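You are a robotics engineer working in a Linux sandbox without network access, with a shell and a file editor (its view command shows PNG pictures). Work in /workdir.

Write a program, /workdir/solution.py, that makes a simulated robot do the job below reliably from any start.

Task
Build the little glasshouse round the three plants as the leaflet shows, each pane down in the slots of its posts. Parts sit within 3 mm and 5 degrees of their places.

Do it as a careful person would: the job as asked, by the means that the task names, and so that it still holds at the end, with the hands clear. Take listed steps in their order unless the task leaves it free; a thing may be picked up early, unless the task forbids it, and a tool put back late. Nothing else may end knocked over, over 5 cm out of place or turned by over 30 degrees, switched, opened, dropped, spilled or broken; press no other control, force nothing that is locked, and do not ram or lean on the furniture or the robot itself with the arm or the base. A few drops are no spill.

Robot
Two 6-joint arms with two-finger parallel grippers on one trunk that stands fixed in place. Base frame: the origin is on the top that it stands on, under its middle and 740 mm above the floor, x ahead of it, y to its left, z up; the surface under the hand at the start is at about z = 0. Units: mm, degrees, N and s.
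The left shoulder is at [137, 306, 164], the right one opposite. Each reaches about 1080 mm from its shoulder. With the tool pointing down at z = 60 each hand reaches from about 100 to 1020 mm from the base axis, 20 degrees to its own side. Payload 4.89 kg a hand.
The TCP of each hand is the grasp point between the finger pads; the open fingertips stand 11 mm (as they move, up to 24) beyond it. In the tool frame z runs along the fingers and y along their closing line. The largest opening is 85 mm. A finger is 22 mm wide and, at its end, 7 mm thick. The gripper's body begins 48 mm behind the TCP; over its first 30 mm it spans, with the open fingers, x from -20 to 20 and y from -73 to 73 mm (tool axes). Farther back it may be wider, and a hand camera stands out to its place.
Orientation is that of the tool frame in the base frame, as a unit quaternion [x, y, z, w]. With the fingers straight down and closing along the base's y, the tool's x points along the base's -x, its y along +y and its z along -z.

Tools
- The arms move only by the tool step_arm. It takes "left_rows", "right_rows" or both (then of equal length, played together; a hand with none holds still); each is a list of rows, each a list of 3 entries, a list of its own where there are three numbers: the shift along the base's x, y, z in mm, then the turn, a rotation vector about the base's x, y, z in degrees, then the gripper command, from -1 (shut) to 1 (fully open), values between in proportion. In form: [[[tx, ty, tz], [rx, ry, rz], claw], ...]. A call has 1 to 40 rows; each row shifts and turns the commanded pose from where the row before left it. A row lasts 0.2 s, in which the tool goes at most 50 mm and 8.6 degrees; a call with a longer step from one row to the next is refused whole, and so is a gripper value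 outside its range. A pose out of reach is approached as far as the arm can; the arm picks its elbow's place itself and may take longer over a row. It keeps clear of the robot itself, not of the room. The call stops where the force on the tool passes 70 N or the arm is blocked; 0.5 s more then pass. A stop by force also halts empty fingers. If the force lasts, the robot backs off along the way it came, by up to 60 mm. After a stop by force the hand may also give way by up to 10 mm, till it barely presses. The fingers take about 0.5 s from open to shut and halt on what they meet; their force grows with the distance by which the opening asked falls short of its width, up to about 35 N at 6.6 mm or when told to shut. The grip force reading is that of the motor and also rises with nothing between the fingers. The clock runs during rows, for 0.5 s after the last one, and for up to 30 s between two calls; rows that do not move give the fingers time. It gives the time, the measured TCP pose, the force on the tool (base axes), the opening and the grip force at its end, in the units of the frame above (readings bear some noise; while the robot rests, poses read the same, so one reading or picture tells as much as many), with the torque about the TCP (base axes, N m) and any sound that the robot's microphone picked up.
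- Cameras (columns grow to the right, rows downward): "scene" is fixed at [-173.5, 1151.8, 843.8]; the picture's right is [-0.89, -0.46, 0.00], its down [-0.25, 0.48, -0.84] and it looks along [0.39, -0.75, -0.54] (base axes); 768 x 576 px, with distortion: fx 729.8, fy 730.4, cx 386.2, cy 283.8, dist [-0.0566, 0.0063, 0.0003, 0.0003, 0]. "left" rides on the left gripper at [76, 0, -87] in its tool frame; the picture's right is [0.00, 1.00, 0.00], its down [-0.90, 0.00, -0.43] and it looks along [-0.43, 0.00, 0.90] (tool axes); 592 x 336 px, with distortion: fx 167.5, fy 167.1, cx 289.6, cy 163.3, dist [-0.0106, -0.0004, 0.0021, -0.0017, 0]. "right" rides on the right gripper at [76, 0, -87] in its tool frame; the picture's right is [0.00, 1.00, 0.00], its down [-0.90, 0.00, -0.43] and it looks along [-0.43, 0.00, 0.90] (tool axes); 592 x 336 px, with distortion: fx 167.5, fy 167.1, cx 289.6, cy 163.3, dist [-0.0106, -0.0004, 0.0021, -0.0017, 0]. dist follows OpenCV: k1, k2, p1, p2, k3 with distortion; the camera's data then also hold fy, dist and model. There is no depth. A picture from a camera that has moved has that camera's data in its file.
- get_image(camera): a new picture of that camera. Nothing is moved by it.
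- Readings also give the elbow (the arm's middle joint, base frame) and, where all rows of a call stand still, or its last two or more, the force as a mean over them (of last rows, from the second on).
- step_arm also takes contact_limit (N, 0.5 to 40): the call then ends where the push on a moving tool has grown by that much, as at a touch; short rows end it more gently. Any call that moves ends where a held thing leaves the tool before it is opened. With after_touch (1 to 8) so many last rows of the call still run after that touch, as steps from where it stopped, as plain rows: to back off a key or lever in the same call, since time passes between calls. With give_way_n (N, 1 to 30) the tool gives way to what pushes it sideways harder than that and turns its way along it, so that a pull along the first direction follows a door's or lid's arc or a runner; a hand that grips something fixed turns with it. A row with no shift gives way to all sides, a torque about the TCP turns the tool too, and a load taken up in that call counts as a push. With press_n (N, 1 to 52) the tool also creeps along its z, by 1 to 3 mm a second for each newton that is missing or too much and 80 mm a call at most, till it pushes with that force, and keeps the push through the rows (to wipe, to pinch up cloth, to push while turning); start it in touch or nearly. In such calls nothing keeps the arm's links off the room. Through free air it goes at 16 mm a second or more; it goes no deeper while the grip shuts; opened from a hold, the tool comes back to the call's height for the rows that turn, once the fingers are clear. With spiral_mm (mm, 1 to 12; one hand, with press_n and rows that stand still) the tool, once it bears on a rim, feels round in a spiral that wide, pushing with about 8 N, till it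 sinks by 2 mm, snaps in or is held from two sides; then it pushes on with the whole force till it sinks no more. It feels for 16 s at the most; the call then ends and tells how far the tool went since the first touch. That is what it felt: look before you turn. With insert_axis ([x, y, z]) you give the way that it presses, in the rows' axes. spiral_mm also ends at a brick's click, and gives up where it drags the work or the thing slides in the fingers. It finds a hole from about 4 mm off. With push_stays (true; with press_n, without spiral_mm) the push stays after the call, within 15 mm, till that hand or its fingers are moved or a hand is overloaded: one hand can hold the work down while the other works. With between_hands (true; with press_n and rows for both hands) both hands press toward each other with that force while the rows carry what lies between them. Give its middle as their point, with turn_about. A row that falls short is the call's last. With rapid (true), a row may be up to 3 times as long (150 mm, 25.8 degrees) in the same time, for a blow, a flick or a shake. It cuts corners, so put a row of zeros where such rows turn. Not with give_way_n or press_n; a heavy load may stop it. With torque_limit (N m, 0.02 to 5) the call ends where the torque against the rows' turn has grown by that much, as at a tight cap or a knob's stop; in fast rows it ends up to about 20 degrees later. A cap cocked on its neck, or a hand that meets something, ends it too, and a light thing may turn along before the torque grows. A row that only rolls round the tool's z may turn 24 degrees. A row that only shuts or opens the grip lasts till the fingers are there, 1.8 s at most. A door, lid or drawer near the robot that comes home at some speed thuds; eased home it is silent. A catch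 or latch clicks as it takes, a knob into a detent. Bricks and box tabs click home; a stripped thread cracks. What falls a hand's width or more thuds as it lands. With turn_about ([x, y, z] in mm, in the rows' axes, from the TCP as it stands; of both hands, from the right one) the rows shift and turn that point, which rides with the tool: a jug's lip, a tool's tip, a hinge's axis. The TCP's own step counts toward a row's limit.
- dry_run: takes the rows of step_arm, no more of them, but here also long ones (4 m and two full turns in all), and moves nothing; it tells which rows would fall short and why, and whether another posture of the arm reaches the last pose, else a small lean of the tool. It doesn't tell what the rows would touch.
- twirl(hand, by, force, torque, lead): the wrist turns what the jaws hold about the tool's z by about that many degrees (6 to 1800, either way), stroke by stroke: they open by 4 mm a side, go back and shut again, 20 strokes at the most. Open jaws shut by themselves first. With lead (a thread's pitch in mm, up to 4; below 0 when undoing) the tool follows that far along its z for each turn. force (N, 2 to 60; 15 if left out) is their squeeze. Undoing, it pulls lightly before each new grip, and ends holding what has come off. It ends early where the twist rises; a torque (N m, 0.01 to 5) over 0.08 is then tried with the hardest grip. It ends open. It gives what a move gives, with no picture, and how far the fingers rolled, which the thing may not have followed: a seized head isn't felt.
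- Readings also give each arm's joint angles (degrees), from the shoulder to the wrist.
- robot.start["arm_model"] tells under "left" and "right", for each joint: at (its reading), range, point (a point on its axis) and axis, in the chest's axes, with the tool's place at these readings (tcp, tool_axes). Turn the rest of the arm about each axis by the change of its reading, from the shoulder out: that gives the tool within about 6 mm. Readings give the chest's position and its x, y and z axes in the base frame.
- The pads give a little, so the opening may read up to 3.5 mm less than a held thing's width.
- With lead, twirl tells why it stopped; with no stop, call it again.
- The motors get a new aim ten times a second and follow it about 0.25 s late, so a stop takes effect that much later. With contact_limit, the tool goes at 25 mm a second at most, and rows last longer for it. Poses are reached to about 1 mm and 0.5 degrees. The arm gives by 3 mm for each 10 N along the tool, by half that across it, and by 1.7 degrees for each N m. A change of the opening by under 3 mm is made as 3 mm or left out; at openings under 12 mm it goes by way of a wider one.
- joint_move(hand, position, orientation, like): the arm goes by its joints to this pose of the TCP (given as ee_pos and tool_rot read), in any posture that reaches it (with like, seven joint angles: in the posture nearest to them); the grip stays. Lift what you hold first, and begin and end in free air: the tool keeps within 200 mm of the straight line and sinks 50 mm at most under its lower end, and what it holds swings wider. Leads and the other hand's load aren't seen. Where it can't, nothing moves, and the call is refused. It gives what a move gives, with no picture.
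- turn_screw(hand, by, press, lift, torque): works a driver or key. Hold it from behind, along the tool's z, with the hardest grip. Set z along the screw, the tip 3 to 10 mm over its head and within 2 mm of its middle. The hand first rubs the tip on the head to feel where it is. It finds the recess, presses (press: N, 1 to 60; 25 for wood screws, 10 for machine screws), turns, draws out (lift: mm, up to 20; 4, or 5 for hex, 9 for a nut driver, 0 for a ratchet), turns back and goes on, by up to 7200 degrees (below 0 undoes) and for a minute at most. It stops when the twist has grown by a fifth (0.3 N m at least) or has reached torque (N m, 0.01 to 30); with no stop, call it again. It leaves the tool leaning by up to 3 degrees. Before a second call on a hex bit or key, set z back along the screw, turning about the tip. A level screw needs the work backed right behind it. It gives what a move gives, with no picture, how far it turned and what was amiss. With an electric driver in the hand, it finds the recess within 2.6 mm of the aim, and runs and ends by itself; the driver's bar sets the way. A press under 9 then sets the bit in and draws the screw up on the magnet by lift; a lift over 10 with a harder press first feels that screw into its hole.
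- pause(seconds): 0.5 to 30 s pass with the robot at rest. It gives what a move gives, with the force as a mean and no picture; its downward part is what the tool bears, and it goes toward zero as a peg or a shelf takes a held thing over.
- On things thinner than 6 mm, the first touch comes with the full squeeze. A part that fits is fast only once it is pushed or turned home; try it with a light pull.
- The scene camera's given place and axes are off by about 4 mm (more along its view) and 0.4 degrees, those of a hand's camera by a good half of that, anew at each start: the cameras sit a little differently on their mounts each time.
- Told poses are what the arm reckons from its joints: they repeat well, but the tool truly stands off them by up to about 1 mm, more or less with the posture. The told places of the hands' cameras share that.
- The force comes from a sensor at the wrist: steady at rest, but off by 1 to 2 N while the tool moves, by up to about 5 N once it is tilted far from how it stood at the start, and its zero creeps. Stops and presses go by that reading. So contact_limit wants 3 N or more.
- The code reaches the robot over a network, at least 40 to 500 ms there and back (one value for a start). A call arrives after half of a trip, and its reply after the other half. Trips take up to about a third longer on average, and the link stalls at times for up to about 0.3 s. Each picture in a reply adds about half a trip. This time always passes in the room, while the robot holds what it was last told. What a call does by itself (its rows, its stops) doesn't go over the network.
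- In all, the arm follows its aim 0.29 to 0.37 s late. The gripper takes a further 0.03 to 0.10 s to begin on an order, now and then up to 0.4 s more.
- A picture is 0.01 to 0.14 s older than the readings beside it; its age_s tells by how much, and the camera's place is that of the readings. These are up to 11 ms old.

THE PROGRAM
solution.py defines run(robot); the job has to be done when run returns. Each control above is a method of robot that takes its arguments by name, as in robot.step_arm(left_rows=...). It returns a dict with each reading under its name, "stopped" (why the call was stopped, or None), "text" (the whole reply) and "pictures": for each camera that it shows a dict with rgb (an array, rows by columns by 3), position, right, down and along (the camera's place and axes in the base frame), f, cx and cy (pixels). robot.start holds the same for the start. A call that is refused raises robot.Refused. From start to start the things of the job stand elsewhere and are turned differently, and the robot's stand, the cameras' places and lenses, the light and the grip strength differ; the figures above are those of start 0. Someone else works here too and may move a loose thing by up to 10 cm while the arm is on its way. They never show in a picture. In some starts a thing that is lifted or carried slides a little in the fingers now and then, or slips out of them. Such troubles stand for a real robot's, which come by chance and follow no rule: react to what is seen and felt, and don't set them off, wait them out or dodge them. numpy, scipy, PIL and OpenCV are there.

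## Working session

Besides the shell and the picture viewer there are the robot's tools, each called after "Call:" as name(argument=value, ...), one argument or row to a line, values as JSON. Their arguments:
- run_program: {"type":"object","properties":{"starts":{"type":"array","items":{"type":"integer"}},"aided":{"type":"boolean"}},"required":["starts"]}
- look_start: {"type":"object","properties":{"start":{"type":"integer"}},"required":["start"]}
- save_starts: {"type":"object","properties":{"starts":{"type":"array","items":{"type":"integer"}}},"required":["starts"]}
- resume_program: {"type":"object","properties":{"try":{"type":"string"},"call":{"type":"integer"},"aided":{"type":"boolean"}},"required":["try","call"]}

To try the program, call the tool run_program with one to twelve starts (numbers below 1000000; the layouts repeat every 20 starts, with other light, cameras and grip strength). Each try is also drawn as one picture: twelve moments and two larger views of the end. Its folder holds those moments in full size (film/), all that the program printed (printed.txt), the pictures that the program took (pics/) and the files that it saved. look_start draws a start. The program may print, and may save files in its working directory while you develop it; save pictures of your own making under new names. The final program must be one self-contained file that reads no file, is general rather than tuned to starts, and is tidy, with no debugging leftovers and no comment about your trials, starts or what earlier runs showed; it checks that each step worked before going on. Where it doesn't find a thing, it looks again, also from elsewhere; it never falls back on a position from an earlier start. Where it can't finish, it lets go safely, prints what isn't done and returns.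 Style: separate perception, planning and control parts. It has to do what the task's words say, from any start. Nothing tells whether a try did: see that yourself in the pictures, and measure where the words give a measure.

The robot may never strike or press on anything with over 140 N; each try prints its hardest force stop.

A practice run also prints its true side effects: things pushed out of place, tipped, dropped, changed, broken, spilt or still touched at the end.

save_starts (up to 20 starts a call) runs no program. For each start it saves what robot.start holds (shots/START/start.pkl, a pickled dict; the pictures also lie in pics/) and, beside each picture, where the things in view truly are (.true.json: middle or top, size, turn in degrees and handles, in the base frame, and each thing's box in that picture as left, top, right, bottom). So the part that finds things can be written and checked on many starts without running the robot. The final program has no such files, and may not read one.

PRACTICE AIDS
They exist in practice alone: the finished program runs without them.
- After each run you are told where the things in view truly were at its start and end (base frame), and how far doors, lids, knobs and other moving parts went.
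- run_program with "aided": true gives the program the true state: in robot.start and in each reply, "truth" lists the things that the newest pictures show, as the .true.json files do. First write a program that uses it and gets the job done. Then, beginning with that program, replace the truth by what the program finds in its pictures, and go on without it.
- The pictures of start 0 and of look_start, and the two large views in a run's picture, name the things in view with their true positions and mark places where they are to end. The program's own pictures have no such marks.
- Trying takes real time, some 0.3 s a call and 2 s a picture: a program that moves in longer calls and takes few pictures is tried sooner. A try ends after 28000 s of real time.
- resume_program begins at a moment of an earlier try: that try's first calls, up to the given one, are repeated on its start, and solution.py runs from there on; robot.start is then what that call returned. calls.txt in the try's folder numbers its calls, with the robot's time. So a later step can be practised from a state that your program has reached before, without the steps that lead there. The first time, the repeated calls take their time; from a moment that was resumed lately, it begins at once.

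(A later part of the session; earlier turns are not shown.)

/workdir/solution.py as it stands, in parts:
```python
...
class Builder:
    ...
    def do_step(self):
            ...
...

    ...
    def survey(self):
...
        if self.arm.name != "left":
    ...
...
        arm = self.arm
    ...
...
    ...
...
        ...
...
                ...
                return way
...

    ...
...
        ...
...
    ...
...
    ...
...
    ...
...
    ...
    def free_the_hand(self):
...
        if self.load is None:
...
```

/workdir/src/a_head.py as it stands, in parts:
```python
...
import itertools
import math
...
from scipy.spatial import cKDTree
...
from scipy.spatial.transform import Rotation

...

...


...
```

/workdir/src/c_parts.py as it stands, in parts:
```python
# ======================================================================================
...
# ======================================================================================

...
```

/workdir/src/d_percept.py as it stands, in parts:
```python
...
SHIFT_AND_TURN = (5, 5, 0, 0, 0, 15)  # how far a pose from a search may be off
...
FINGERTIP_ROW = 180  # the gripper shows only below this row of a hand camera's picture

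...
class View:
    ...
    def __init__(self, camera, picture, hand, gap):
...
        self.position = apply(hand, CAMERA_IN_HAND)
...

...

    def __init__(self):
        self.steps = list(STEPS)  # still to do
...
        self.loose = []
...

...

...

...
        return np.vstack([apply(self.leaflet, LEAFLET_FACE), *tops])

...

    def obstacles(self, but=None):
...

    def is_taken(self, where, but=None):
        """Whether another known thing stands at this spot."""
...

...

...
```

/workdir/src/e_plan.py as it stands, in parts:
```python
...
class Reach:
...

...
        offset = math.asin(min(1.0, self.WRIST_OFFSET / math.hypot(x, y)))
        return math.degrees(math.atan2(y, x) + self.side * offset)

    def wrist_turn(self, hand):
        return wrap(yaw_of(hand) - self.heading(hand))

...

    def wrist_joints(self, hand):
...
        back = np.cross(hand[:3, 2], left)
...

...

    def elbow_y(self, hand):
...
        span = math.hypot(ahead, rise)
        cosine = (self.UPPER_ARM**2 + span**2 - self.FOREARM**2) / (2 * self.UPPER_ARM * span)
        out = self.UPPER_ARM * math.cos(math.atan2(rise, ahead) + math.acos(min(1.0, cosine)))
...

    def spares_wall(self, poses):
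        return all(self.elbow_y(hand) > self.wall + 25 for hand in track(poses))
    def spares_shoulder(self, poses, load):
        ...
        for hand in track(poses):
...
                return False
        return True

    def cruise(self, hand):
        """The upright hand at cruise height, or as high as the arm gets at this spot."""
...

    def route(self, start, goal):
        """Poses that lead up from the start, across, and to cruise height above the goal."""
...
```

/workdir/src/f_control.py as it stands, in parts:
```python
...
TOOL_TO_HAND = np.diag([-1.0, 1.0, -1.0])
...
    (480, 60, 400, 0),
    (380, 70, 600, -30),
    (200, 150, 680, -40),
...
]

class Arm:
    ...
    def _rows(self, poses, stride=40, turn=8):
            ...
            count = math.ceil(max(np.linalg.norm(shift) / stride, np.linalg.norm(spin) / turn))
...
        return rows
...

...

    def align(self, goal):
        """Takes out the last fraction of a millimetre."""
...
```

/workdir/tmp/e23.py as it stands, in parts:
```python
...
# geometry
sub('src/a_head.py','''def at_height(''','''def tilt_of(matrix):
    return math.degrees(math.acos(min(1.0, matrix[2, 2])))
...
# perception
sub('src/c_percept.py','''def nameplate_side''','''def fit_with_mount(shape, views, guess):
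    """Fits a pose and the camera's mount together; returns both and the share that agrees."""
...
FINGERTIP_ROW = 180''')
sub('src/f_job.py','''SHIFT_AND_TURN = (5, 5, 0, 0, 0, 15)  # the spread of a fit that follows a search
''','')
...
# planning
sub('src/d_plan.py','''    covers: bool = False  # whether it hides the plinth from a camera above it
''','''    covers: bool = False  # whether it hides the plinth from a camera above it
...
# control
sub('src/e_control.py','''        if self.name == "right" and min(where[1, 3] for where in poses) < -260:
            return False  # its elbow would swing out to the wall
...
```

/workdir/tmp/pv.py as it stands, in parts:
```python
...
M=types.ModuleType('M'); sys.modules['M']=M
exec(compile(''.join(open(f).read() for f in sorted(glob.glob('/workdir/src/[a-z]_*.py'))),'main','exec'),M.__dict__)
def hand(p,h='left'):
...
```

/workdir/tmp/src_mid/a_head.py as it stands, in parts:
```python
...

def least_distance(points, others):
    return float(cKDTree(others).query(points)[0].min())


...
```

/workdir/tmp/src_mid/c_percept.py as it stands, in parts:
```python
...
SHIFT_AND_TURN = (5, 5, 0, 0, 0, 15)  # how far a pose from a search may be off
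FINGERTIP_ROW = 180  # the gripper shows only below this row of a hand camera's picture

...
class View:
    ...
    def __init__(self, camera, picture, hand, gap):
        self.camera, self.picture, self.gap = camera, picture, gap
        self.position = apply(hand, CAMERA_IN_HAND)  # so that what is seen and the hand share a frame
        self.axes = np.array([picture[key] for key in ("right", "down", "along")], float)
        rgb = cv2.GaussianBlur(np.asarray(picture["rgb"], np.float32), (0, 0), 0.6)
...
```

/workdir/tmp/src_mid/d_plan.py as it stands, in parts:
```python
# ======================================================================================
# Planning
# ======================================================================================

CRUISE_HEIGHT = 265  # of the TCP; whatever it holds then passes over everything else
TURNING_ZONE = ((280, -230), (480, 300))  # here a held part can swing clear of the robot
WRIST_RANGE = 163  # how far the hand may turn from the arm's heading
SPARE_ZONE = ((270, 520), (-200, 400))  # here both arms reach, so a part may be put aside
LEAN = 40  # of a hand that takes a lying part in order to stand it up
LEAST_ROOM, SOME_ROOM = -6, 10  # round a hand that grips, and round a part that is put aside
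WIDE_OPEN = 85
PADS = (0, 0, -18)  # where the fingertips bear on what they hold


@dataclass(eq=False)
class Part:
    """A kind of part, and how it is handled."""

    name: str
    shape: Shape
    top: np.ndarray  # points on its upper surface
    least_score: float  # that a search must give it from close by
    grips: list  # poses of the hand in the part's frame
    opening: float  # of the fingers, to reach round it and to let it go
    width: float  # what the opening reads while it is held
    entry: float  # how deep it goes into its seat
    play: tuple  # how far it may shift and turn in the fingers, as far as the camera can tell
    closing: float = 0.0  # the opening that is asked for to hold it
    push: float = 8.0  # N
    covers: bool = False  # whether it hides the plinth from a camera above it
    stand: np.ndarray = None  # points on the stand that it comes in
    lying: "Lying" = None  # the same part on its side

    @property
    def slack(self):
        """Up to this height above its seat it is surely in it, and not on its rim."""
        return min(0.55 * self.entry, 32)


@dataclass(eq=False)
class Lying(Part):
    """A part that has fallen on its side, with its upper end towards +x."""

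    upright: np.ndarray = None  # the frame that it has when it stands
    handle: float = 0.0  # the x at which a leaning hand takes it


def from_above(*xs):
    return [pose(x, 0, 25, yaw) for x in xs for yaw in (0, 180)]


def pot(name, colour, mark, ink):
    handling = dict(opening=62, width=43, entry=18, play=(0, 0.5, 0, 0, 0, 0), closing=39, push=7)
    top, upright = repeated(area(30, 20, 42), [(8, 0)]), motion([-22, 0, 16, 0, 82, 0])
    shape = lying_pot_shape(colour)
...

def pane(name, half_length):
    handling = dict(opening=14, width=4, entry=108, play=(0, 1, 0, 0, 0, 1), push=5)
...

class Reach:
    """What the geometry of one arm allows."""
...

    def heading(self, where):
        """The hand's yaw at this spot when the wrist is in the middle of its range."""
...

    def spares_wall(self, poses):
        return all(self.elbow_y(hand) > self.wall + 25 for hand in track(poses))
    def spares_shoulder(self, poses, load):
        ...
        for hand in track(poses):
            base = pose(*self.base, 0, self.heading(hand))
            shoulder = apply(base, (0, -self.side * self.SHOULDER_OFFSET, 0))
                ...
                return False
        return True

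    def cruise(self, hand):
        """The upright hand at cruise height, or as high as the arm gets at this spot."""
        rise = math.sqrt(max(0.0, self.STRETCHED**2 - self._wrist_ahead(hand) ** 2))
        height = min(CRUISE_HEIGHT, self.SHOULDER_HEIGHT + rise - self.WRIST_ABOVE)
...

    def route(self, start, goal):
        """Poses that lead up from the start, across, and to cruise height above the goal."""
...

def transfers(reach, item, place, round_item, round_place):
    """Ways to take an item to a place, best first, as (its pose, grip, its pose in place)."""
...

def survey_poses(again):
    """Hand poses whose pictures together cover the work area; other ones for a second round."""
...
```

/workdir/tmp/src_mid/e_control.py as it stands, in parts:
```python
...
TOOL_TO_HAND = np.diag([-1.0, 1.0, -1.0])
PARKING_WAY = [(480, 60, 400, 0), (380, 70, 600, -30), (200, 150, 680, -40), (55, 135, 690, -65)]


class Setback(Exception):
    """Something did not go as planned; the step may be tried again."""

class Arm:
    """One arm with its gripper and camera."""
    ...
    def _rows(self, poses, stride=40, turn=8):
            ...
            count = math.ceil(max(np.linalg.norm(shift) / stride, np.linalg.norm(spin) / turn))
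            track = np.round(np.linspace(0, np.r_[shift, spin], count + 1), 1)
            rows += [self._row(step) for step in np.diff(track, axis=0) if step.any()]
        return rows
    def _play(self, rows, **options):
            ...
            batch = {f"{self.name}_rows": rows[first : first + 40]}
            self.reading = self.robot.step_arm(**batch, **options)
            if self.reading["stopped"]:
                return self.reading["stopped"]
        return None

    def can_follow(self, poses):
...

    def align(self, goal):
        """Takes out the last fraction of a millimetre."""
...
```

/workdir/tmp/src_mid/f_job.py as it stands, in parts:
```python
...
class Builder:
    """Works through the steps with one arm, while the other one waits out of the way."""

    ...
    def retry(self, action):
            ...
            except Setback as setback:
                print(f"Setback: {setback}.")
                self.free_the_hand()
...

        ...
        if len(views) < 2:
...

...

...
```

```bash
cd /workdir && cp -r src tmp/src_mid && python - <<'E'
import os,re
os.chdir('/workdir/src')
plan=open('d_plan.py').read(); percept=open('c_percept.py').read(); control=open('e_control.py').read()
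i=plan.index('@dataclass(eq=False)\nclass Part:'); j=plan.index('class Reach:')
parts=plan[i:j]
bar='# '+'='*86+'\n'
parts=bar+'# The parts and the steps\n'+bar+'''
LEAN = 40  # of a hand that takes a lying part in order to stand it up
PADS = (0, 0, -18)  # where the fingertips bear on what they hold


class Setback(Exception):
    """Something did not go as planned; the step may be tried again."""


'''+parts
a=parts.index('@dataclass(eq=False)\nclass Lying'); b=parts.index('def pane(')
parts=parts[:a]+'''@dataclass(eq=False)
class Lying(Part):
    """A part that has fallen on its side, with its upper end towards +x."""

    upright: np.ndarray = None  # the frame that it has when it stands
    handle: float = 0.0  # the x at which a leaning hand takes it

    def leaning_grips(self):
        return [motion([self.handle, 0, 26, 0, LEAN, 0]) @ pose(yaw=yaw) for yaw in (0, 180)]


def from_above(*xs):
    return [pose(x, 0, 25, yaw) for x in xs for yaw in (0, 180)]


def pot(name, colour, mark, ink):
    handling = dict(opening=62, width=43, entry=18, play=(0, 0.5, 0, 0, 0, 0), closing=39, push=7)
    top, upright = repeated(area(30, 20, 42), [(8, 0)]), motion([-22, 0, 16, 0, 82, 0])
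    shape = lying_pot_shape(colour)
    lying = Lying(name, shape, top, 1.9, from_above(15), upright=upright, handle=16, **handling)
    shape = pot_shape(mark, ink)
    return Part(name, shape, area(20, 20, 65), 1.1, [pose(z=42)], lying=lying, **handling)


def post(name):
    handling = dict(opening=40, width=20, entry=18, play=(0, 0.7, 5, 0, 0, 0.5))
    top, upright, grips = area(63, 10, 20), motion([-63, 0, 10, 0, 90, 0]), from_above(0, -35, 35)
    lying = Lying(name, LYING_POST, top, 0.65, grips, upright=upright, handle=45, **handling)
    top, holder = area(10, 10, 126), area(25, 25, 22)
    return Part(name, POST, top, 0.7, [pose(z=101)], stand=holder, lying=lying, **handling)


'''+parts[b:]
open('c_parts.py','w').write(parts)

scene='''class Scene:
    """What is known about the things on the table, and how pictures add to it."""

    def __init__(self):
        self.steps = list(STEPS)  # still to do
        self.plinth = self.leaflet = None
        self.stands = []  # points on the posts' holder and the panes' rack
        self.loose = []
        self.last_fall = pose()  # where a part last slipped out of the fingers

    def due_steps(self):
        """The steps that may come next."""
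        return [step for step in self.steps if step.part is self.steps[0].part]

    def due_items(self):
        return [item for item in self.loose if item.part is self.steps[0].part]

    def tops(self, but=None):
        """Points on the leaflet and on top of the parts."""
        done = [step for step in STEPS if step not in self.steps]
        items = self.loose + [Item(step.part, self.plinth @ step.place) for step in done]
        tops = [item.top() for item in items if item is not but]
        return np.vstack([apply(self.leaflet, LEAFLET_FACE), *tops])

    def plinth_top(self):
        return apply(self.plinth, PLINTH_TOP)

    def obstacles(self, but=None):
        return np.vstack([self.tops(but), self.plinth_top(), *self.stands])

    def is_taken(self, where, but=None):
        """Whether another known thing stands at this spot."""
        return level_gap([where[:3, 3]], np.vstack([self.tops(but), self.plinth_top()])) < 12

    def is_possible(self, item):
        """Whether an item can be where it seems to be; a raised one must rest on something."""
        if item.pose[2, 3] <= item.form.shape.foot:
            return not self.is_taken(item.pose)
        rests = level_gap(item.top(), np.vstack([self.plinth_top(), *self.stands])) < 8
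        return rests and level_gap([item.pose[:3, 3]], self.tops()) >= 12

    def find_leaflet(self, views):
        _, self.leaflet = search(LEAFLET, views, WORK_AREA, 5, yaws=range(-30, 31, 2))[0]

    def spot_plinth(self, views):
        score, self.plinth = search(PLINTH, views, WORK_AREA, 5)[0]
        if score < 1.3:
            raise Setback("the plinth is not in sight")

    def search_plinth_nearby(self, views, step):
        yaws = yaw_of(self.plinth) + np.arange(-60, 61, 1.5)
        return search(PLINTH, views, around(self.plinth, 120), step, yaws=yaws)[0]

    def measure_plinth_and_mount(self, views):
        _, guess = self.search_plinth_nearby(views, 2)
        plinth, mount, agree = fit_with_mount(PLINTH, views, guess)
        if agree < 0.6:
            raise Setback("the plinth's edges do not show clearly")
        self.plinth, views[0].camera.mount = plinth, mount

    def orient_plinth(self, views):
        plinth = nameplate_side(views, self.plinth)
        if plinth is None:
            raise Setback("the plinth's nameplate is not in sight")
        self.plinth = plinth

    def follow_plinth(self, view):
        """Measures the plinth again; returns whether it showed."""
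        score, found = self.search_plinth_nearby([view], 4)
        guesses = [self.plinth, found] if score > 1.4 else [self.plinth]
        where, agree = best_fit(self.steps[0].guide, view, guesses, (2, 2, 0, 0, 0, 1))
        if agree > 0.4:
            self.plinth = where
        return agree > 0.4

    def find_loose_parts(self, views):
        """Notes the likeliest items for the steps that are left, the large ones first."""
        self.loose = []
        needed = Counter(step.part for step in self.steps)
        for part in sorted(needed, key=lambda part: -len(part.top)):
            possible = filter(self.is_possible, self.candidates(part, views))
            for item in itertools.islice(possible, needed[part]):
                self.loose.append(item)
        if not self.stands:
            racked = [item for item in self.loose if item.part.stand is not None]
            self.stands = [apply(at_height(item.pose, 0), item.part.stand) for item in racked]

    def candidates(self, part, views):
        """What looks like a part, the likeliest first; one that is due may have fallen."""
        postures, found = [(part, part.shape.foot)], []
        if self.stands and part.lying and part is self.steps[0].part:
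            postures = itertools.product((part, part.lying), FOOT_HEIGHTS)
        for form, foot in postures:
            lies = form is part.lying
            for score, where in search(form.shape, views, WORK_AREA, 3 if lies else 2, foot):
                if form is CORNER_POST.lying and difference(where, self.last_fall)[0] > 0:
                    where = where @ pose(yaw=180)  # its upper end has come down farthest away
                if score > 0.6 * form.least_score:
                    found.append((score, Item(part, where, lies)))
        return [item for _, item in sorted(found, key=lambda entry: -entry[0])]

    def sight(self, item, view):
        """Looks for an item at and round its last place; returns how far it was off."""
        if item.part in POTS:
            self.check_posture(item, view)
        shape, sure = item.form.shape, item.form.least_score
        likely = sure if item.lies else 0.6 * sure
        found = search(shape, [view], around(item.pose, 130), 1.5, foot=item.pose[2, 3])
        here = [at for score, at in found if score > likely and distance(at, item.pose) < 12]
        here += [at for score, at in found if score > sure and not self.is_taken(at, but=item)]
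        if not here:
            self.loose.remove(item)
            raise Setback(f"the {item.part.name} is not where it was")
        nearest = min(here, key=lambda at: distance(at, item.pose))
        spread = SHIFT_AND_TURN if shape.period else (5, 5, 0, 0, 0, 0)
        where, _ = best_fit(shape, view, [nearest], spread)
        turn = wrap(yaw_of(where) - yaw_of(item.pose), shape.period) if shape.period else 0
        moved = distance(where, item.pose) + abs(turn)
        item.pose = pose(*where[:3, 3], yaw_of(item.pose) + turn)
        return moved

    @staticmethod
    def check_posture(item, view):
        """Only from close by does it show for sure whether a pot stands or lies."""
        lying = item.part.lying
        score, where = search(lying.shape, [view], around(item.pose, 30), 1.5, item.pose[2, 3])[0]
        lies = score > lying.least_score
        if lies != item.lies:
            item.pose, item.lies = where if lies else item.pose, lies
            raise Setback(f"the {lying.name} {'lies on its side' if lies else 'is not lying there'}")

    def judge(self, step, view):
        """Whether a view shows the step's part in its place, and the pose that it shows."""
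        part = step.part
        if not part.covers:
            self.follow_plinth(view)
        place = self.plinth @ step.place
        tilt = 2 if part.covers else 0
        spread = (2, 2, 0, 0, 0, 0) if part in POTS else (2, 2, 5, tilt, tilt, 2)
        guesses = [place @ pose(z=z) for z in ((0, 6, 12, 18) if spread[2] else (0,))]
        where, agree = best_fit(part.shape, view, guesses, spread)
        if agree < 0.25:
            return False, place
        raised = (apply(where, part.top) - apply(place, part.top))[:, 2].max()
        return distance(where, place) < 3.5 and raised < min(part.slack, 10), where


@dataclass(eq=False)
class Load:
    """A part in the fingers."""

    item: Item  # as it was before it was taken
    in_hand: np.ndarray  # its pose in the hand's frame

    @property
    def part(self):
        return self.item.part

    def hand_for(self, where):
        return where @ np.linalg.inv(self.in_hand)

    def measure(self, view, spread):
        """Finds how the part sits in the fingers; it may have slid down or swung round."""
        drops = (0, -4, -8, -12) if spread[2] else (0,)
        swings = range(-20, 21, 5) if spread[4] > 2 else (0,)
        slides = [turn_about(PADS, y=swing) @ pose(z=z) for z in drops for swing in swings]
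        guesses = [view.hand @ slide @ self.in_hand for slide in slides]
        is_post = self.part is CORNER_POST
        where, agree = best_fit(self.part.shape, view, guesses, spread, masked=not is_post)
        if is_post:
            where, _ = best_fit(POST_FOOT, view, [where], (1.5, 0, 0, 0, 0, 0))
        if agree > 0.3:
            in_hand = np.linalg.inv(view.hand) @ where
            if tilt_of(in_hand) > 4:
                raise Setback(f"the {self.part.name} has swung round in the fingers")
            self.in_hand = in_hand


'''
percept=percept.replace("self.camera, self.picture, self.gap = camera, picture, gap","self.camera, self.picture, self.hand, self.gap = camera, picture, hand, gap")
percept=percept.replace("        self.position = apply(hand, CAMERA_IN_HAND)  # so that what is seen and the hand share a frame\n","        self.position = apply(hand, CAMERA_IN_HAND)\n")
percept=percept.replace("FINGERTIP_ROW = 180","FOOT_HEIGHTS = (0, 7, 22)  # a fallen part may rest on the table, in a hole or on a stand\nFINGERTIP_ROW = 180")
open('d_percept.py','w').write(percept+scene)

plan=bar+'# Planning\n'+bar+'''
CRUISE_HEIGHT = 265  # of the TCP; whatever it holds then passes over everything else
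TURNING_ZONE = ((280, -230), (480, 300))  # here a held part can swing clear of the robot
WRIST_RANGE = 163  # how far the hand may turn from the arm's heading
SPARE_ZONE = ((280, 540), (-200, 400))  # here both arms reach, so a part may be put aside
LEAST_ROOM, SOME_ROOM = -6, 8  # round a hand that grips, and round a part that is put aside
WIDE_OPEN = 85


'''+plan[j:]
def between(s,a,b,new):
    i=s.index(a); j=s.index(b,i); return s[:i]+new+s[j:]
plan=between(plan,'    def heading(self','    def spares_wall','''    def heading(self, hand):
        """The way that the arm points, which is the hand's yaw in the middle of its range."""
        x, y = apply(hand, (0, 0, self.WRIST_ABOVE))[:2] - self.base
        offset = math.asin(min(1.0, self.WRIST_OFFSET / math.hypot(x, y)))
        return math.degrees(math.atan2(y, x) + self.side * offset)

    def wrist_turn(self, hand):
        return wrap(yaw_of(hand) - self.heading(hand))

    def shoulder(self, hand):
        """The frame that turns with the arm about its foot, at the height of the shoulder."""
        return pose(*self.base, self.SHOULDER_HEIGHT, self.heading(hand))

    def wrist_joints(self, hand):
        """Where the three joints of the wrist stand, from the hand's end to the forearm's."""
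        left = self.shoulder(hand)[:3, 1]
        back = np.cross(hand[:3, 2], left)
        back *= self.WRIST_BACK / np.linalg.norm(back)
        first = apply(hand, (0, 0, self.WRIST_ABOVE))
        return np.cumsum([first, back, self.side * self.WRIST_OFFSET * left], axis=0)

    def forearm_end(self, hand):
        """How far it stands ahead of the shoulder and above it."""
        return apply(np.linalg.inv(self.shoulder(hand)), self.wrist_joints(hand)[-1])[::2]

    def elbow_y(self, hand):
        ahead, rise = self.forearm_end(hand)
        span = math.hypot(ahead, rise)
        cosine = (self.UPPER_ARM**2 + span**2 - self.FOREARM**2) / (2 * self.UPPER_ARM * span)
        out = self.UPPER_ARM * math.cos(math.atan2(rise, ahead) + math.acos(min(1.0, cosine)))
        return apply(self.shoulder(hand), (out, 0, 0))[1]

''')
plan=between(plan,'            base = pose(*self.base, 0','        return True','''            shoulder = apply(self.shoulder(hand), [(0, -self.side * self.SHOULDER_OFFSET, 0)])
            if level_gap(apply(hand, load), shoulder) < self.SHOULDER_RADIUS:
                return False
''')
plan=between(plan,'        rise = math.sqrt(max(0.0, self.STRETCHED','    def route','''        upright = pose(*hand[:2, 3], CRUISE_HEIGHT, yaw_of(hand))
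        ahead, rise = self.forearm_end(upright)
        highest = math.sqrt(max(0.0, self.STRETCHED**2 - ahead**2))
        return pose(z=min(0.0, highest - rise)) @ upright

''')
plan=between(plan,'def transfers(','def survey_poses','''@dataclass(eq=False)
class Way:
    """How an item is to be moved: into its place for a step, or else aside."""

    item: Item
    source: np.ndarray  # the one of its equivalent poses that the grip refers to
    grip: np.ndarray
    goal: np.ndarray
    step: Step = None
    aside: Item = None  # what it then is


def transfers(reach, item, place, round_item, round_place):
    """Ways to move an item with an upright hand, best first, as (source, grip, goal)."""
    form, ways = item.form, []
    period = 360 if item.lies else form.shape.period
    for grip in form.grips:
        pairs = itertools.product(
            ranked_poses(reach, equivalents(item.pose, period), grip, form.opening, round_item),
            ranked_poses(reach, equivalents(place, period or 180), grip, form.opening, round_place),
        )
        ways += [(a + b, source, grip, goal) for (a, source), (b, goal) in pairs]
    return [way[1:] for way in sorted(ways, key=lambda way: -way[0])]


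def ways_to_places(reach, scene, items):
    """Ways to build in one of the items; first at the places that suit the other arm least."""
    other_foot = pose(*reach.base * (1, -1))
    places = [(step, scene.plinth @ step.place) for step in scene.due_steps()]
    places.sort(key=lambda entry: distance(entry[1], other_foot))
    for (step, place), item in itertools.product(places, items):
        for way in transfers(reach, item, place, scene.obstacles(item), scene.tops(item)):
            yield Way(item, *way, step=step)


def has_room(reach, hand, opening, obstacles):
    """Whether a hand that may lean, and its wrist, keep clear of the obstacles and the table."""
    solid = np.vstack([obstacles - (0, 0, depth) for depth in (0, 40, 80)])
    joints = reach.wrist_joints(hand)
    return (
        abs(reach.wrist_turn(hand)) < WRIST_RANGE - 20
        and clearance(hand, opening, solid) > SOME_ROOM
        and min(cdist(joints, obstacles).min(), joints[:, 2].min()) > 70
    )


def spare_spots(reach, form, grip, obstacles):
    """A few poses on the table with room for a part and for this grip on it, the best first."""
    tree, ranked = cKDTree(obstacles[:, :2]), []
    for x, y in itertools.product(*(range(low, high + 1, 20) for low, high in SPARE_ZONE)):
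        for turn in range(0, 360, 45):
            spot = pose(x, y, 0, turn)
            room = tree.query(apply(spot, form.top)[:, :2])[0].min()
            if room > SOME_ROOM:
                merit = min(room, 50) - 0.05 * abs(reach.wrist_turn(spot @ grip))
                ranked.append((merit, spot))
    spots = (spot for _, spot in sorted(ranked, key=lambda entry: -entry[0]))
    roomy = (spot for spot in spots if has_room(reach, spot @ grip, form.opening, obstacles))
    return itertools.islice(roomy, 6)


def ways_to_stand_up(reach, item, obstacles):
    """The hand takes a lying item leaning one way, and sets it down leaning the other way."""
    form, to_lying = item.form, np.linalg.inv(item.form.upright)
    if item.pose[2, 3] > 0 or level_gap(item.top(), obstacles) < 4:
        return
    for grip in form.leaning_grips():
        if has_room(reach, item.pose @ grip, form.opening, obstacles):
            for spot in spare_spots(reach, item.part, to_lying @ grip, obstacles):
                yield Way(item, item.pose, grip, spot @ to_lying, aside=Item(item.part, spot))


def ways_aside(reach, scene, items):
    """Ways to set an item on the bare table, upright if there is room for that manoeuvre."""
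    for item in items:
        form, obstacles = item.form, scene.obstacles(item)
        if item.lies:
            yield from ways_to_stand_up(reach, item, obstacles)
        for next_grip in form.leaning_grips() if item.lies else form.grips:
            for spot in spare_spots(reach, form, next_grip, obstacles):
                for way in transfers(reach, item, spot, obstacles, obstacles)[:3]:
                    yield Way(item, *way, aside=Item(item.part, way[-1], item.lies))


def agenda(scene):
    """What to try next, in this order, as (what yields ways, the items for it).

    A fallen part waits till its like are built in, which makes room, unless it is in their way.
    """
    lying = [item for item in scene.due_items() if item.lies]
    upright = [item for item in scene.due_items() if not item.lies]
    in_the_way = [item for item in lying if level_gap(item.top(), scene.plinth_top()) < 10]
    can_stand = [item for item in upright if item.part not in (LONG_WALL, SHORT_WALL)]
    options = [(ways_aside, in_the_way), (ways_to_places, upright), (ways_aside, lying + can_stand)]
    return [(ways, items) for ways, items in options if items]


''')
open('e_plan.py','w').write(plan)

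control=between(control,'class Setback','class Arm','')
control=control.replace("PARKING_WAY = [(480, 60, 400, 0), (380, 70, 600, -30), (200, 150, 680, -40), (55, 135, 690, -65)]","PARKING_WAY = [  # x, y, z and yaw for the left arm; the right one mirrors them\n    (480, 60, 400, 0),\n    (380, 70, 600, -30),\n    (200, 150, 680, -40),\n    (55, 135, 690, -65),\n]")
control=control.replace('''            track = np.round(np.linspace(0, np.r_[shift, spin], count + 1), 1)
            rows += [self._row(step) for step in np.diff(track, axis=0) if step.any()]''','''            stages = np.round(np.linspace(0, np.r_[shift, spin], count + 1), 1)
            rows += [self._row(step) for step in np.diff(stages, axis=0) if step.any()]''')
control=control.replace('''            self.reading = self.robot.step_arm(**batch, **options)
''','''            try:
                self.reading = self.robot.step_arm(**batch, **options)
            except self.robot.Refused as refusal:
                raise Setback(f"a move was refused ({refusal})") from refusal
''')
control=control.replace('''    def align(self''','''    def come_above(self, hand, height):
        """Takes on the goal's place and lean up here, then goes down to that high above it."""
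        self.move(at_height(hand, self.pose[2, 3]), pose(z=height) @ hand)

    def align(self''')
open('f_control.py','w').write(control)
head=open('a_head.py').read()
head=head.replace('''def least_distance(points, others):
    return float(cKDTree(others).query(points)[0].min())
''','''def level_gap(points, others):
    """The least level distance between two sets of points."""
    return float(cdist(np.asarray(points)[:, :2], others[:, :2]).min())
''').replace("from scipy.spatial.transform","from scipy.spatial.distance import cdist\nfrom scipy.spatial.transform")
open('a_head.py','w').write(head)
for f in ('c_percept.py','d_plan.py','e_control.py','f_job.py'): os.remove(f)
E
cat > src/g_job.py <<'E'
# ======================================================================================
# The job
# ======================================================================================

TRIES_PER_STEP = 12
MOVES_PER_TRY = 4  # a part may have to be put aside and stood up before it can be built in
HOVER = 22  # how far a part's foot is held above the mouth of its seat before it is lowered
PROBES = [(0, 0)] * 2 + [spot for r in (1.2, 2.4) for spot in ((r, 0), (-r, 0), (0, r), (0, -r))]


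class Builder:
    """Works through the steps with one arm, while the other one waits out of the way."""

    def __init__(self, robot):
        self.arm, self.spare = Arm(robot, "left"), Arm(robot, "right")
        self.scene = Scene()
        self.load = None
        self.surveys = 0
        self.plinth_in_doubt = False

    def build(self):
        self.retry(self.clear_the_way)
        self.retry(self.survey)
        while self.scene.steps:
            self.retry(self.do_step)

    def retry(self, action):
        for _ in range(TRIES_PER_STEP):
            try:
                return action()
            except Setback as setback:
                print(f"Setback: {setback}.")
                self.free_the_hand()
                if self.arm.bumps > 1:
                    raise Setback("something is in the arm's way") from setback
        raise Setback("there were too many setbacks")

    def do_step(self):
        if self.plinth_in_doubt:
            self.overlook()
        for _ in range(MOVES_PER_TRY):
            way = self.choose_way()
            self.approach(way.item, way.grip)
            self.pick_up(way.item, way.grip)
            if way.step:
                return self.build_in(way.step, np.linalg.inv(self.scene.plinth) @ way.goal)
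            self.put_aside(way)
        raise Setback(f"the {way.item.part.name} cannot be brought within reach")

    # ---- arms ----

    def clear_the_way(self):
        for arm in (self.arm, self.spare):
            arm.move(at_height(arm.pose, 340))
        self.arm.move(survey_poses(again=False)[0])
        self.spare.park()

    def change_arms(self):
        self.arm.park()
        self.arm, self.spare = self.spare, self.arm
        self.arm.unpark()
        if not self.arm.camera.calibrated:
            self.scene.measure_plinth_and_mount(self.views_from_the_sides())
            self.arm.camera.calibrated = True
        self.overlook()

    # ---- looking ----

    def survey(self):
        """Looks over the whole work area and notes where everything is."""
        if self.arm.name != "left":
            self.change_arms()
        arm, scene, views = self.arm, self.scene, []
        arm.set_opening(WIDE_OPEN)
        poses = survey_poses(again=self.surveys % 2)
        self.surveys += 1
        if arm.pose[2, 3] < 300:
            arm.travel(poses[0])
        for hand in poses:
            arm.move(hand)
            views.append(arm.look())
        if not arm.camera.calibrated:
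            arm.reach.wall = self.spare.reach.wall = table_edge(views)
            scene.find_leaflet(views)
            scene.spot_plinth(views)
            side_views = self.views_from_the_sides()
            scene.measure_plinth_and_mount(side_views)
            scene.orient_plinth(side_views + views)
            arm.camera.calibrated = True
        scene.find_loose_parts(views)

    def go_if_possible(self, hand):
        """Takes the empty hand to a pose; returns whether it could get there."""
        arm = self.arm
        route = [*arm.reach.route(arm.pose, hand), hand]
        possible = abs(arm.reach.wrist_turn(hand)) < WRIST_RANGE and arm.can_follow(route)
        if possible:
            arm.move(*route)
        return possible

    def views_from_the_sides(self):
        """Looks across the plinth from each side, to measure it and the camera's mount."""
        views, leaflet = [], apply(self.scene.leaflet, LEAFLET_FACE)
        for options in calibration_poses(self.arm.reach, self.scene.plinth):
            clear = [hand for hand in options if clearance(hand, WIDE_OPEN, leaflet) > 15]
            if any(self.go_if_possible(hand) for hand in clear):
                views.append(self.arm.look())
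        if len(views) < 2:
            raise Setback("the plinth cannot be looked at from two sides")
        return views

    def views_from_above(self, height):
        """Looks down on the plinth, from a new place each time that a view is asked for."""
        arm, plinth = self.arm, self.scene.plinth
        yaws = (yaw_of(arm.pose), arm.reach.heading(plinth))
        for offset, yaw in itertools.product((40, 0, -40), yaws):
            if self.go_if_possible(pose(*plinth[:2, 3], height, yaw) @ pose(x=offset)):
                arm.set_opening(WIDE_OPEN)
                yield arm.look()

    def overlook(self):
        self.plinth_in_doubt = False
        if not any(self.scene.follow_plinth(view) for view in self.views_from_above(220)):
            raise Setback("the plinth does not show from above")

    def inspect(self, step):
        """Checks from above that the part sits in its place; if not, it counts as loose again."""
        part, scene = step.part, self.scene
        height = max(180, apply(step.place, part.top)[:, 2].max() + 85)
        verdicts = (scene.judge(step, view) for view in self.views_from_above(height))
        sits, where = next(verdicts, (False, scene.plinth @ step.place))
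        if sits or [sits for sits, _ in itertools.islice(verdicts, 2)] == [True, True]:
            return
        scene.loose.insert(0, Item(part, pose(*where[:3, 3], yaw_of(where))))
        raise Setback(f"the {part.name} does not sit in its place")

    # ---- fetching ----

    def choose_way(self):
        """The next move that an arm can make; that arm is brought to work."""
        scene, name = self.scene, self.scene.steps[0].part.name
        if not scene.due_items():
            self.survey()
        if not scene.due_items():
            raise Setback(f"no {name} is in sight")
        for (ways, items), change in itertools.product(agenda(scene), (False, True)):
            if change:
                self.change_arms()
            way = next(filter(self.is_feasible, ways(self.arm.reach, scene, items)), None)
            if way:
                way.item.pose = way.source
                return way
        raise Setback(f"neither arm can move the {name}")

    def is_feasible(self, way):
        arm, pick, put = self.arm, way.source @ way.grip, way.goal @ way.grip
        fetch, carry = arm.reach.route(arm.pose, pick), arm.reach.route(pick, put)
        load = apply(np.linalg.inv(way.grip), way.item.form.top)
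        return arm.reach.spares_shoulder(carry, load) and arm.can_follow([*fetch, pick, *carry, put])

    def approach(self, item, grip):
        """Brings the open fingers above an item, and makes sure of its place on the way."""
        arm, scene = self.arm, self.scene
        arm.travel(item.pose @ grip)
        arm.set_opening(WIDE_OPEN)
        if scene.sight(item, arm.look()) > 20:
            raise Setback(f"the {item.part.name} has moved")
        arm.set_opening(item.part.opening)
        arm.come_above(item.pose @ grip, 60)
        if not item.lies and scene.sight(item, arm.look()) > 7:
            raise Setback(f"the {item.part.name} has moved")
        arm.align(pose(z=60) @ item.pose @ grip)

    def pick_up(self, item, grip):
        arm, part, hand = self.arm, item.part, item.pose @ grip
        if item.lies:
            arm.lower(grip[2, 3], force=6, stride=5)  # to the table, or to what else it lies on
        elif arm.lower(hand[2, 3], force=6, stride=5):
            raise Setback(f"the fingers met something on their way to the {part.name}")
        else:
            arm.align(hand)
        arm.set_opening(part.closing)
        if not arm.holds(part):
            arm.set_opening(part.opening)
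            raise Setback(f"the fingers did not close on the {part.name}")
        self.load = Load(item, np.linalg.inv(grip))
        self.scene.loose.remove(item)
        if part is not CORNER_POST and not item.lies:
            self.look_at_load((1.5, 1, 0, 0, 0, 1))
        arm.move(pose(z=25) @ arm.pose, stride=10)

    def check_grip(self):
        if not self.arm.holds(self.load.part):
            raise Setback(f"the {self.load.part.name} has slipped out")

    def look_at_load(self, spread):
        self.check_grip()
        view = self.arm.look()
        self.load.measure(view, spread)
        return view

    # ---- placing ----

    def carry_to(self, where):
        """Takes the load to above a place; the plants are carried low."""
        arm = self.arm
        route = arm.reach.route(arm.pose, self.load.hand_for(where))
        if self.load.part in POTS:
            low = low_route(route, self.scene.obstacles())
            route = low if arm.can_follow(low) else route
        arm.move(*route, stride=30)

    def build_in(self, step, place):
        """Takes the load to its place, given in the plinth's frame, and sees that it sits."""
        self.carry_to(self.scene.plinth @ place)
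        self.plinth_in_doubt = True
        try:
            self.feel_for_seat(place)
            self.plinth_in_doubt = False
        except Setback:
            if self.arm.holds(step.part):  # else it may well have slid into its seat
                raise
        self.let_go()
        self.inspect(step)
        self.scene.steps.remove(step)

    def feel_for_seat(self, place):
        """Tries to set the load into its seat, with a fresh look for each try."""
        part, scene = self.load.part, self.scene
        if part.covers:
            self.look_at_load(part.play)
        for probe in PROBES:
            self.arm.move(self.hover(scene.plinth @ place), stride=15)
            view = self.look_at_load(part.play)
            if not part.covers and part not in POTS:
                scene.follow_plinth(view)
            if self.set_down(scene.plinth @ place @ pose(*probe)):
                return
        raise Setback(f"the {part.name} does not go into its seat")

    def hover(self, where):
        return pose(z=self.load.part.entry + HOVER) @ self.load.hand_for(where)

    def set_down(self, where):
        """Lowers the load by touch; returns whether it went all the way into its seat."""
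        arm, part = self.arm, self.load.part
        arm.move(self.hover(where), stride=15)
        arm.align(self.hover(where))
        seat = self.load.hand_for(where)[2, 3]
        height = self.touch_down(seat)
        if 2.5 < height < 0.7 * part.entry:
            arm.press(2 * part.push)
            height = self.touch_down(seat)
        if height < part.slack:
            return True
        arm.move(at_height(arm.pose, self.hover(where)[2, 3]), stride=10)
        return False

    def touch_down(self, seat, beyond=8):
        """Goes down till the load touches; returns how far the hand is above the given height."""
        touched = self.arm.lower(seat - beyond, self.load.part.push)
        self.check_grip()
        if not touched:
            raise Setback(f"the {self.load.part.name} met nothing at its place")
        return self.arm.pose[2, 3] - seat

    def put_aside(self, way):
        hand = self.load.hand_for(way.goal)
        self.carry_to(way.goal)
        self.arm.come_above(hand, 30)
        self.touch_down(hand[2, 3], beyond=18)
        self.scene.loose.append(way.aside)
        self.let_go()

    def let_go(self):
        part, self.load = self.load.part, None
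        self.arm.set_opening(part.opening)
        self.arm.move(pose(z=50) @ self.arm.pose, stride=20)

    def put_back(self):
        """Sets the load down where it came from, as well as that can be done."""
        item = self.load.item
        with contextlib.suppress(Setback):
            self.carry_to(item.pose)
            probes = PROBES if item.form.shape.foot else PROBES[:1]
            any(self.set_down(item.pose @ pose(*probe)) for probe in probes)
        if self.arm.holds(item.part):
            self.arm.lower(25, force=5)

    def free_the_hand(self):
        """After a setback, a part that is still held goes back; a lost one is searched for."""
        if self.load is None:
            return
        if self.arm.holds(self.load.part):
            self.put_back()
        if self.arm.holds(self.load.part):
            self.scene.loose.insert(0, self.load.item)
        else:
            self.scene.loose, self.scene.last_fall = [], self.arm.pose
        self.let_go()


def run(robot):
    builder = Builder(robot)
    try:
        builder.build()
    except (Setback, robot.Refused) as reason:
        print(f"Stopped, because {reason}.")
        print("Not done: " + ", ".join(step.part.name for step in builder.scene.steps) + ".")
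    else:
        print("The glasshouse is built.")
E
sed -i 's/^import itertools/import contextlib\nimport itertools/' src/a_head.py
./mk.sh final && awk 'length>100{print FILENAME": "FNR": "length}' src/*.py
cat > tmp/t25.py <<'E'
from ov import *
import importlib.util
sp=importlib.util.spec_from_file_location('V','/workdir/tmp/solution_v1.py'); V=importlib.util.module_from_spec(sp); sys.modules['V']=V; sp.loader.exec_module(V)
rng=np.random.default_rng(0); e=[]
for k in range(300):
    s=rng.choice([-1,1]); h=M.pose(rng.uniform(220,680),rng.uniform(-400,500),rng.uniform(20,400),rng.uniform(-180,180))
    a,b=M.Reach(s),V.Reach(s); e.append([abs(a.elbow_y(h)-b.elbow_y(h)),np.abs(a.cruise(h)-b.cruise(h)).max(),abs(a.heading(h)-b.heading(h))])
print(np.max(e,axis=0))
def scene(s,k):
    T=truth(s); S=M.Scene(); pl=named(T,'plinth')[0]; S.plinth=M.pose(*pl['centre'][:2],0,pl['yaw'])
    lf=named(T,'leaflet'); S.leaflet=M.pose(lf[0]['centre'][0]-98,lf[0]['centre'][1]) if lf else M.pose(589,-80)
    for t in T:
        n=t['name']; P=M.pose(*t['centre'][:2],t['foot_top_z'][0],t['yaw'])
        for key,p in (('maroon',M.POTS[0]),('spiky',M.POTS[1]),('red-tip',M.POTS[2]),('corner post',M.CORNER_POST),('long pane',M.LONG_WALL),('short pane',M.SHORT_WALL),('eaves',M.EAVES_FRAME),('roof',M.GABLED_ROOF)):
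            if key in n and 'holder' not in n: S.loose.append(M.Item(p,P))
    S.stands=[M.apply(M.at_height(i.pose,0),i.part.stand) for i in S.loose if i.part.stand is not None]
    for st in M.STEPS[:k]:
        S.steps.remove(st); S.loose.remove(next(i for i in S.loose if i.part is st.part))
    return S
R=M.Reach(1)
for s in range(20):
    out=[]; t0=time.time()
    for k in (0,6):
        S=scene(s,k); old=S.due_items()[0]; S.loose.remove(old); O=S.obstacles(); res=''
        while len(res)<8:
            it=M.Item(old.part,M.pose(*old.pose[:2,3]+rng.normal(0,60,2),0,rng.uniform(0,360)),True)
            if M.level_gap(it.top(),O)<1: continue
            S.loose.append(it); w=next(M.ways_aside(R,S,[it]),None); S.loose.remove(it)
            if w is None: res+='-'
            elif not w.aside.lies: res+='S'
            else:
                S.loose.append(w.aside); w2=next(M.ways_aside(R,S,[w.aside]),None); S.loose.remove(w.aside)
                res+='r' if w2 and not w2.aside.lies else '?'
        out.append(res)
    print(s,out,'%.1fs'%(time.time()-t0),flush=True)
E
cd tmp && timeout 560 python t25.py
```

```text
1571 solution.py
src/b_shapes.py: 33: 101
src/b_shapes.py: 96: 103
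src/b_shapes.py: 116: 104
src/d_percept.py: 93: 101
src/d_percept.py: 170: 105
src/d_percept.py: 250: 103
src/d_percept.py: 431: 101
src/e_plan.py: 81: 103
src/e_plan.py: 239: 105
src/g_job.py: 159: 101
[3.69482223e-13 1.53477231e-12 0.00000000e+00]
0 ['--rrrSrr', 'Srrrr-Sr'] 4.7s
1 ['rrSSrSSr', 'rr-r-rr-'] 3.9s
2 ['rSrSSSSS', 'rrrr-rr-'] 3.6s
3 ['rrrrrSrr', 'rrrrrrrr'] 4.2s
4 ['-rrrrrr-', 'SrSrrrrr'] 4.4s
5 ['SrrS-rSr', '--rr-rrr'] 4.7sTraceback (most recent call last):
  File "/workdir/tmp/t25.py", line 24, in <module>
    S=scene(s,k); old=S.due_items()[0]; S.loose.remove(old); O=S.obstacles(); res=''
  File "/workdir/tmp/t25.py", line 18, in scene
    S.steps.remove(st); S.loose.remove(next(i for i in S.loose if i.part is st.part))
                                       ~~~~^^^^^^^^^^^^^^^^^^^^^^^^^^^^^^^^^^^^^^^^^
StopIteration
```

```bash
cd /workdir && cat > dev/hooks.py <<'E'


# ---------------- development logging (not part of the final program) ----------------
import pickle, time
class D: truth=None; n=0; b=None; tag='x'; log=None; save=True; elbow=0; eerr=0
def _log(*a):
    print(*a,file=D.log,flush=True)
class Proxy:
    def __init__(s,r): s.r=r; s.start=r.start; s.Refused=r.Refused
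    def step_arm(s,**kw):
        rep=s.r.step_arm(**kw); h='left' if 'left_rows' in kw else 'right'
        if rep.get('truth'): D.truth=rep['truth']
        if h=='right': D.elbow=min(D.elbow,rep['right_elbow'][1])
        opt={k:v for k,v in kw.items() if 'rows' not in k}
        if (opt and opt!={'contact_limit':6}) or rep['stopped']: _log('    call',h[0],'t',rep['clock'],opt,rep[h+'_ee_pos'],'F',rep[h+'_wrist_force'],'M',rep[h+'_moment'],'gap',rep[h+'_finger_gap'],(rep['stopped'] or '')[:90],[(k,v) for k,v in rep.items() if not k.startswith(('left','right','chest')) and k not in('stopped','text','clock','truth','pictures')] or '')
        return rep
    def dry_run(s,**kw):
        rep=s.r.dry_run(**kw); bad=[(k,str(v)[:150]) for k,v in rep.items() if 'short' in k]
        if bad: _log('    dry',len(list(kw.values())[0]),bad)
        return rep
    def get_image(s,camera):
        rep=s.r.get_image(camera=camera); D.truth=rep.get('truth'); b=D.b
        p=dict(rep['pictures'][camera]); p['truth']=D.truth
        p['tcp']={a.name:(a.pose[:3,3],a.pose[:3,:3]@TOOL_TO_HAND,a.gap) for a in(b.arm,b.spare)}
        done=13-len(b.scene.steps)
        p['mount']=b.arm.camera.mount; p['plinth']=b.scene.plinth; p['step']=done; p['table']=b.arm.camera.table_colours[:]
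        p['in_hand']=b.load.in_hand if b.load else None
        if D.save: pickle.dump(p,open('x%03d_%s_%02d%s.pkl'%(D.n,camera,done,D.tag),'wb'))
        D.n+=1
        return rep
NAMES={'white pot':'houseleek','yellow pot':'small spiky','blue pot':'small red','eaves frame':'eaves'}
def _true(name,near):
    L=[t for t in D.truth or [] if NAMES.get(name,name) in t['name'] and 'holder' not in t['name']]
    return min(L,key=lambda t:np.hypot(*(np.array(t['centre'][:2])-near[:2,3]))) if L else None
def _r(v): return np.round(v,1).tolist()
def _p(w): return [round(v) for v in (*w[:3,3],yaw_of(w))]
def _wrap(cls,name,before=None,after=None,tag=None):
    f=getattr(cls,name)
    def g(self,*a,**k):
        old=D.tag; D.tag=tag or old
        if before: before(self,*a,**k)
        try: r=f(self,*a,**k)
        except Setback as e:
            if name=='do_step': _log('  SETBACK',e)
            raise
        finally: D.tag=old
        if after: after(self,r,*a,**k)
        return r
    setattr(cls,name,g)
def _err(name,w,per):
    t=_true(name,w)
    if not t: return None
    return _r([*(w[:2,3]-t['centre'][:2]),wrap(yaw_of(w)-t['yaw'],per) if per else 0])+(['tilt',t['tilt']] if t['tilt']>5 else [])
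def _pre_set(b,where):
    pl=_true('plinth',where)
    if pl: D.pl=pl
    part=b.load.part; est=b.arm.pose@b.load.in_hand; t=_true(part.name,est)
    if t and hasattr(D,'pl'):
        P=pose(*D.pl['centre'][:2],0,D.pl['yaw']); tp=P@np.linalg.inv(b.scene.plinth)@where
        T=pose(*t['centre'][:2],t['foot_top_z'][0],t['yaw']); T=where@np.linalg.inv(est)@T
        e=difference(tp,T); per=part.shape.period
        _log('  AIM',part.name,'err',_r(e[:3]),_r(wrap(e[5],per)) if per else 0,'tilt',t['tilt'],'in_hand',_r(difference(np.eye(4),b.load.in_hand)))
def _post_inspect(b,r,step):
    w=b.scene.plinth@step.place; t=_true(step.part.name,w); pl=_true('plinth',w); s=''
    if t and pl:
        tp=pose(*pl['centre'][:2],0,pl['yaw'])@step.place; e=difference(tp,pose(*t['centre'][:2],t['foot_top_z'][0],t['yaw'])); per=step.part.shape.period
        s='true %s %s tilt %s'%(_r(e[:3]),_r(wrap(e[5],per)) if per else 0,t['tilt'])
    _log('  DONE',step.part.name,s)
B=Builder
_wrap(B,'do_step',before=lambda b:_log('STEP',13-len(b.scene.steps),b.scene.steps[0].part.name,b.arm.name,'t',b.arm.reading['clock']))
_wrap(B,'survey',tag='survey',after=lambda b,r:_log('  survey',[(i.part.name[:4]+('_L' if i.lies else ''),_p(i.pose)) for i in b.scene.loose],'leaflet',_p(b.scene.leaflet),'wall',b.arm.reach.wall))
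_wrap(B,'views_from_the_sides',tag='cal')
_wrap(Scene,'measure_plinth_and_mount',after=lambda s,r,v:_log('  cal',D.b.arm.name,_r(v[0].camera.mount),'plinth',_p(s.plinth),'err',_err('plinth',s.plinth,180)))
_wrap(Scene,'sight',after=lambda s,r,i,v:_log('  sight moved %.1f err'%r,_err(i.part.name,i.pose,i.part.shape.period)))
_wrap(B,'approach',tag='sight'); _wrap(B,'pick_up',tag='grip',after=lambda b,r,i,g:i.lies and _log('  took',_p(b.arm.pose),'gap',b.arm.gap,'elbow err',round(b.arm.reach.elbow_y(b.arm.pose)-b.arm.reading[b.arm.name+'_elbow'][1])))
_wrap(B,'build_in',tag='held'); _wrap(B,'change_arms',before=lambda b:_log('  CHANGE ARMS'))
_wrap(B,'choose_way',after=lambda b,w:w.step or _log('  WAY',b.arm.name,w.item.part.name,'lies' if w.item.lies else 'up',_p(w.source),'grip',_p(w.grip),round(tilt_of(w.grip)),'->','lies' if w.aside.lies else 'up',_p(w.aside.pose)))
_wrap(B,'set_down',before=_pre_set); _wrap(B,'inspect',tag='done',after=_post_inspect)
_fit=best_fit
def best_fit(shape,view,guesses,*a,**k):
    w,ag=_fit(shape,view,guesses,*a,**k)
    if shape not in (PLINTH,PLINTH_WITH_POSTS,PLINTH_WITH_FRAME) and D.tag!='sight': _log('  fit',D.tag,'agree %.2f'%ag,_r(difference(guesses[0],w)))
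    return w,ag
_fp=Scene.follow_plinth
def _find_plinth(s,*a,**k):
    old=s.plinth; r=_fp(s,*a,**k); _log('  plinth',D.tag,r,_r(difference(old,s.plinth)[[0,1,5]]),'err',_err('plinth',s.plinth,360)); return r
Scene.follow_plinth=_find_plinth
_init=Builder.__init__
def _i(b,robot): _init(b,robot); D.b=b
Builder.__init__=_i
_run=run
def run(robot):
    D.log=open('log.txt','w'); t=time.process_time()
    _run(Proxy(robot)); _log('END t',D.b.arm.reading['clock'],'cpu %.0f'%(time.process_time()-t),'pictures',D.n,'elbow',D.elbow)
E
cat > dev/topple.py <<'E'

# lays one pot and one post down on their first pick, then lets the program recover; stops after the posts
_carry=Builder.carry_to
def _c(b,where):
    arm=b.arm; part=b.load.part
    if not hasattr(D,'rng'):
        D.rng=np.random.default_rng(int(abs(b.scene.plinth[0,3])*1000)); D.todo={int(D.rng.integers(0,3)),int(D.rng.integers(3,7))}
    rng=D.rng; k=13-len(b.scene.steps)
    if k in D.todo:
        D.todo.remove(k); h=arm.pose; _log('  INJECT')
        if part in POTS:
            arm.move(at_height(h,110)); yaw=arm.reach.heading(h)+rng.uniform(-150,150)
            arm.move(*arm.reach.route(arm.pose,pose(*h[:2,3],0,yaw)))
            g=pose(*h[:2,3],120,yaw)@motion([0,0,0,0,-50,0])
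            if arm.can_follow([g]): arm.move(g)
        else:
            route=track(arm.reach.route(h,b.load.hand_for(where)),10); O=b.scene.obstacles()
            free=[g for g in route if g[2,3]>255 and level_gap([g[:3,3]],O)>35]
            arm.move(at_height(h,262))
            if free:
                g=free[rng.integers(len(free))]; arm.move(g); arm.move(at_height(g,170)@motion([0,0,0,0,rng.choice([-14,14]),0]))
        arm.set_opening(70); arm.move(arm.reach.cruise(arm.pose)); raise Setback('injected drop')
    _carry(b,where)
Builder.carry_to=_c
def _build(b):
    b.retry(b.clear_the_way); b.retry(b.survey)
    while len(b.scene.steps)>6: b.retry(b.do_step)
Builder.build=_build
E
./mk.sh dev dev/topple.py
```

```text
1693 solution.py
```

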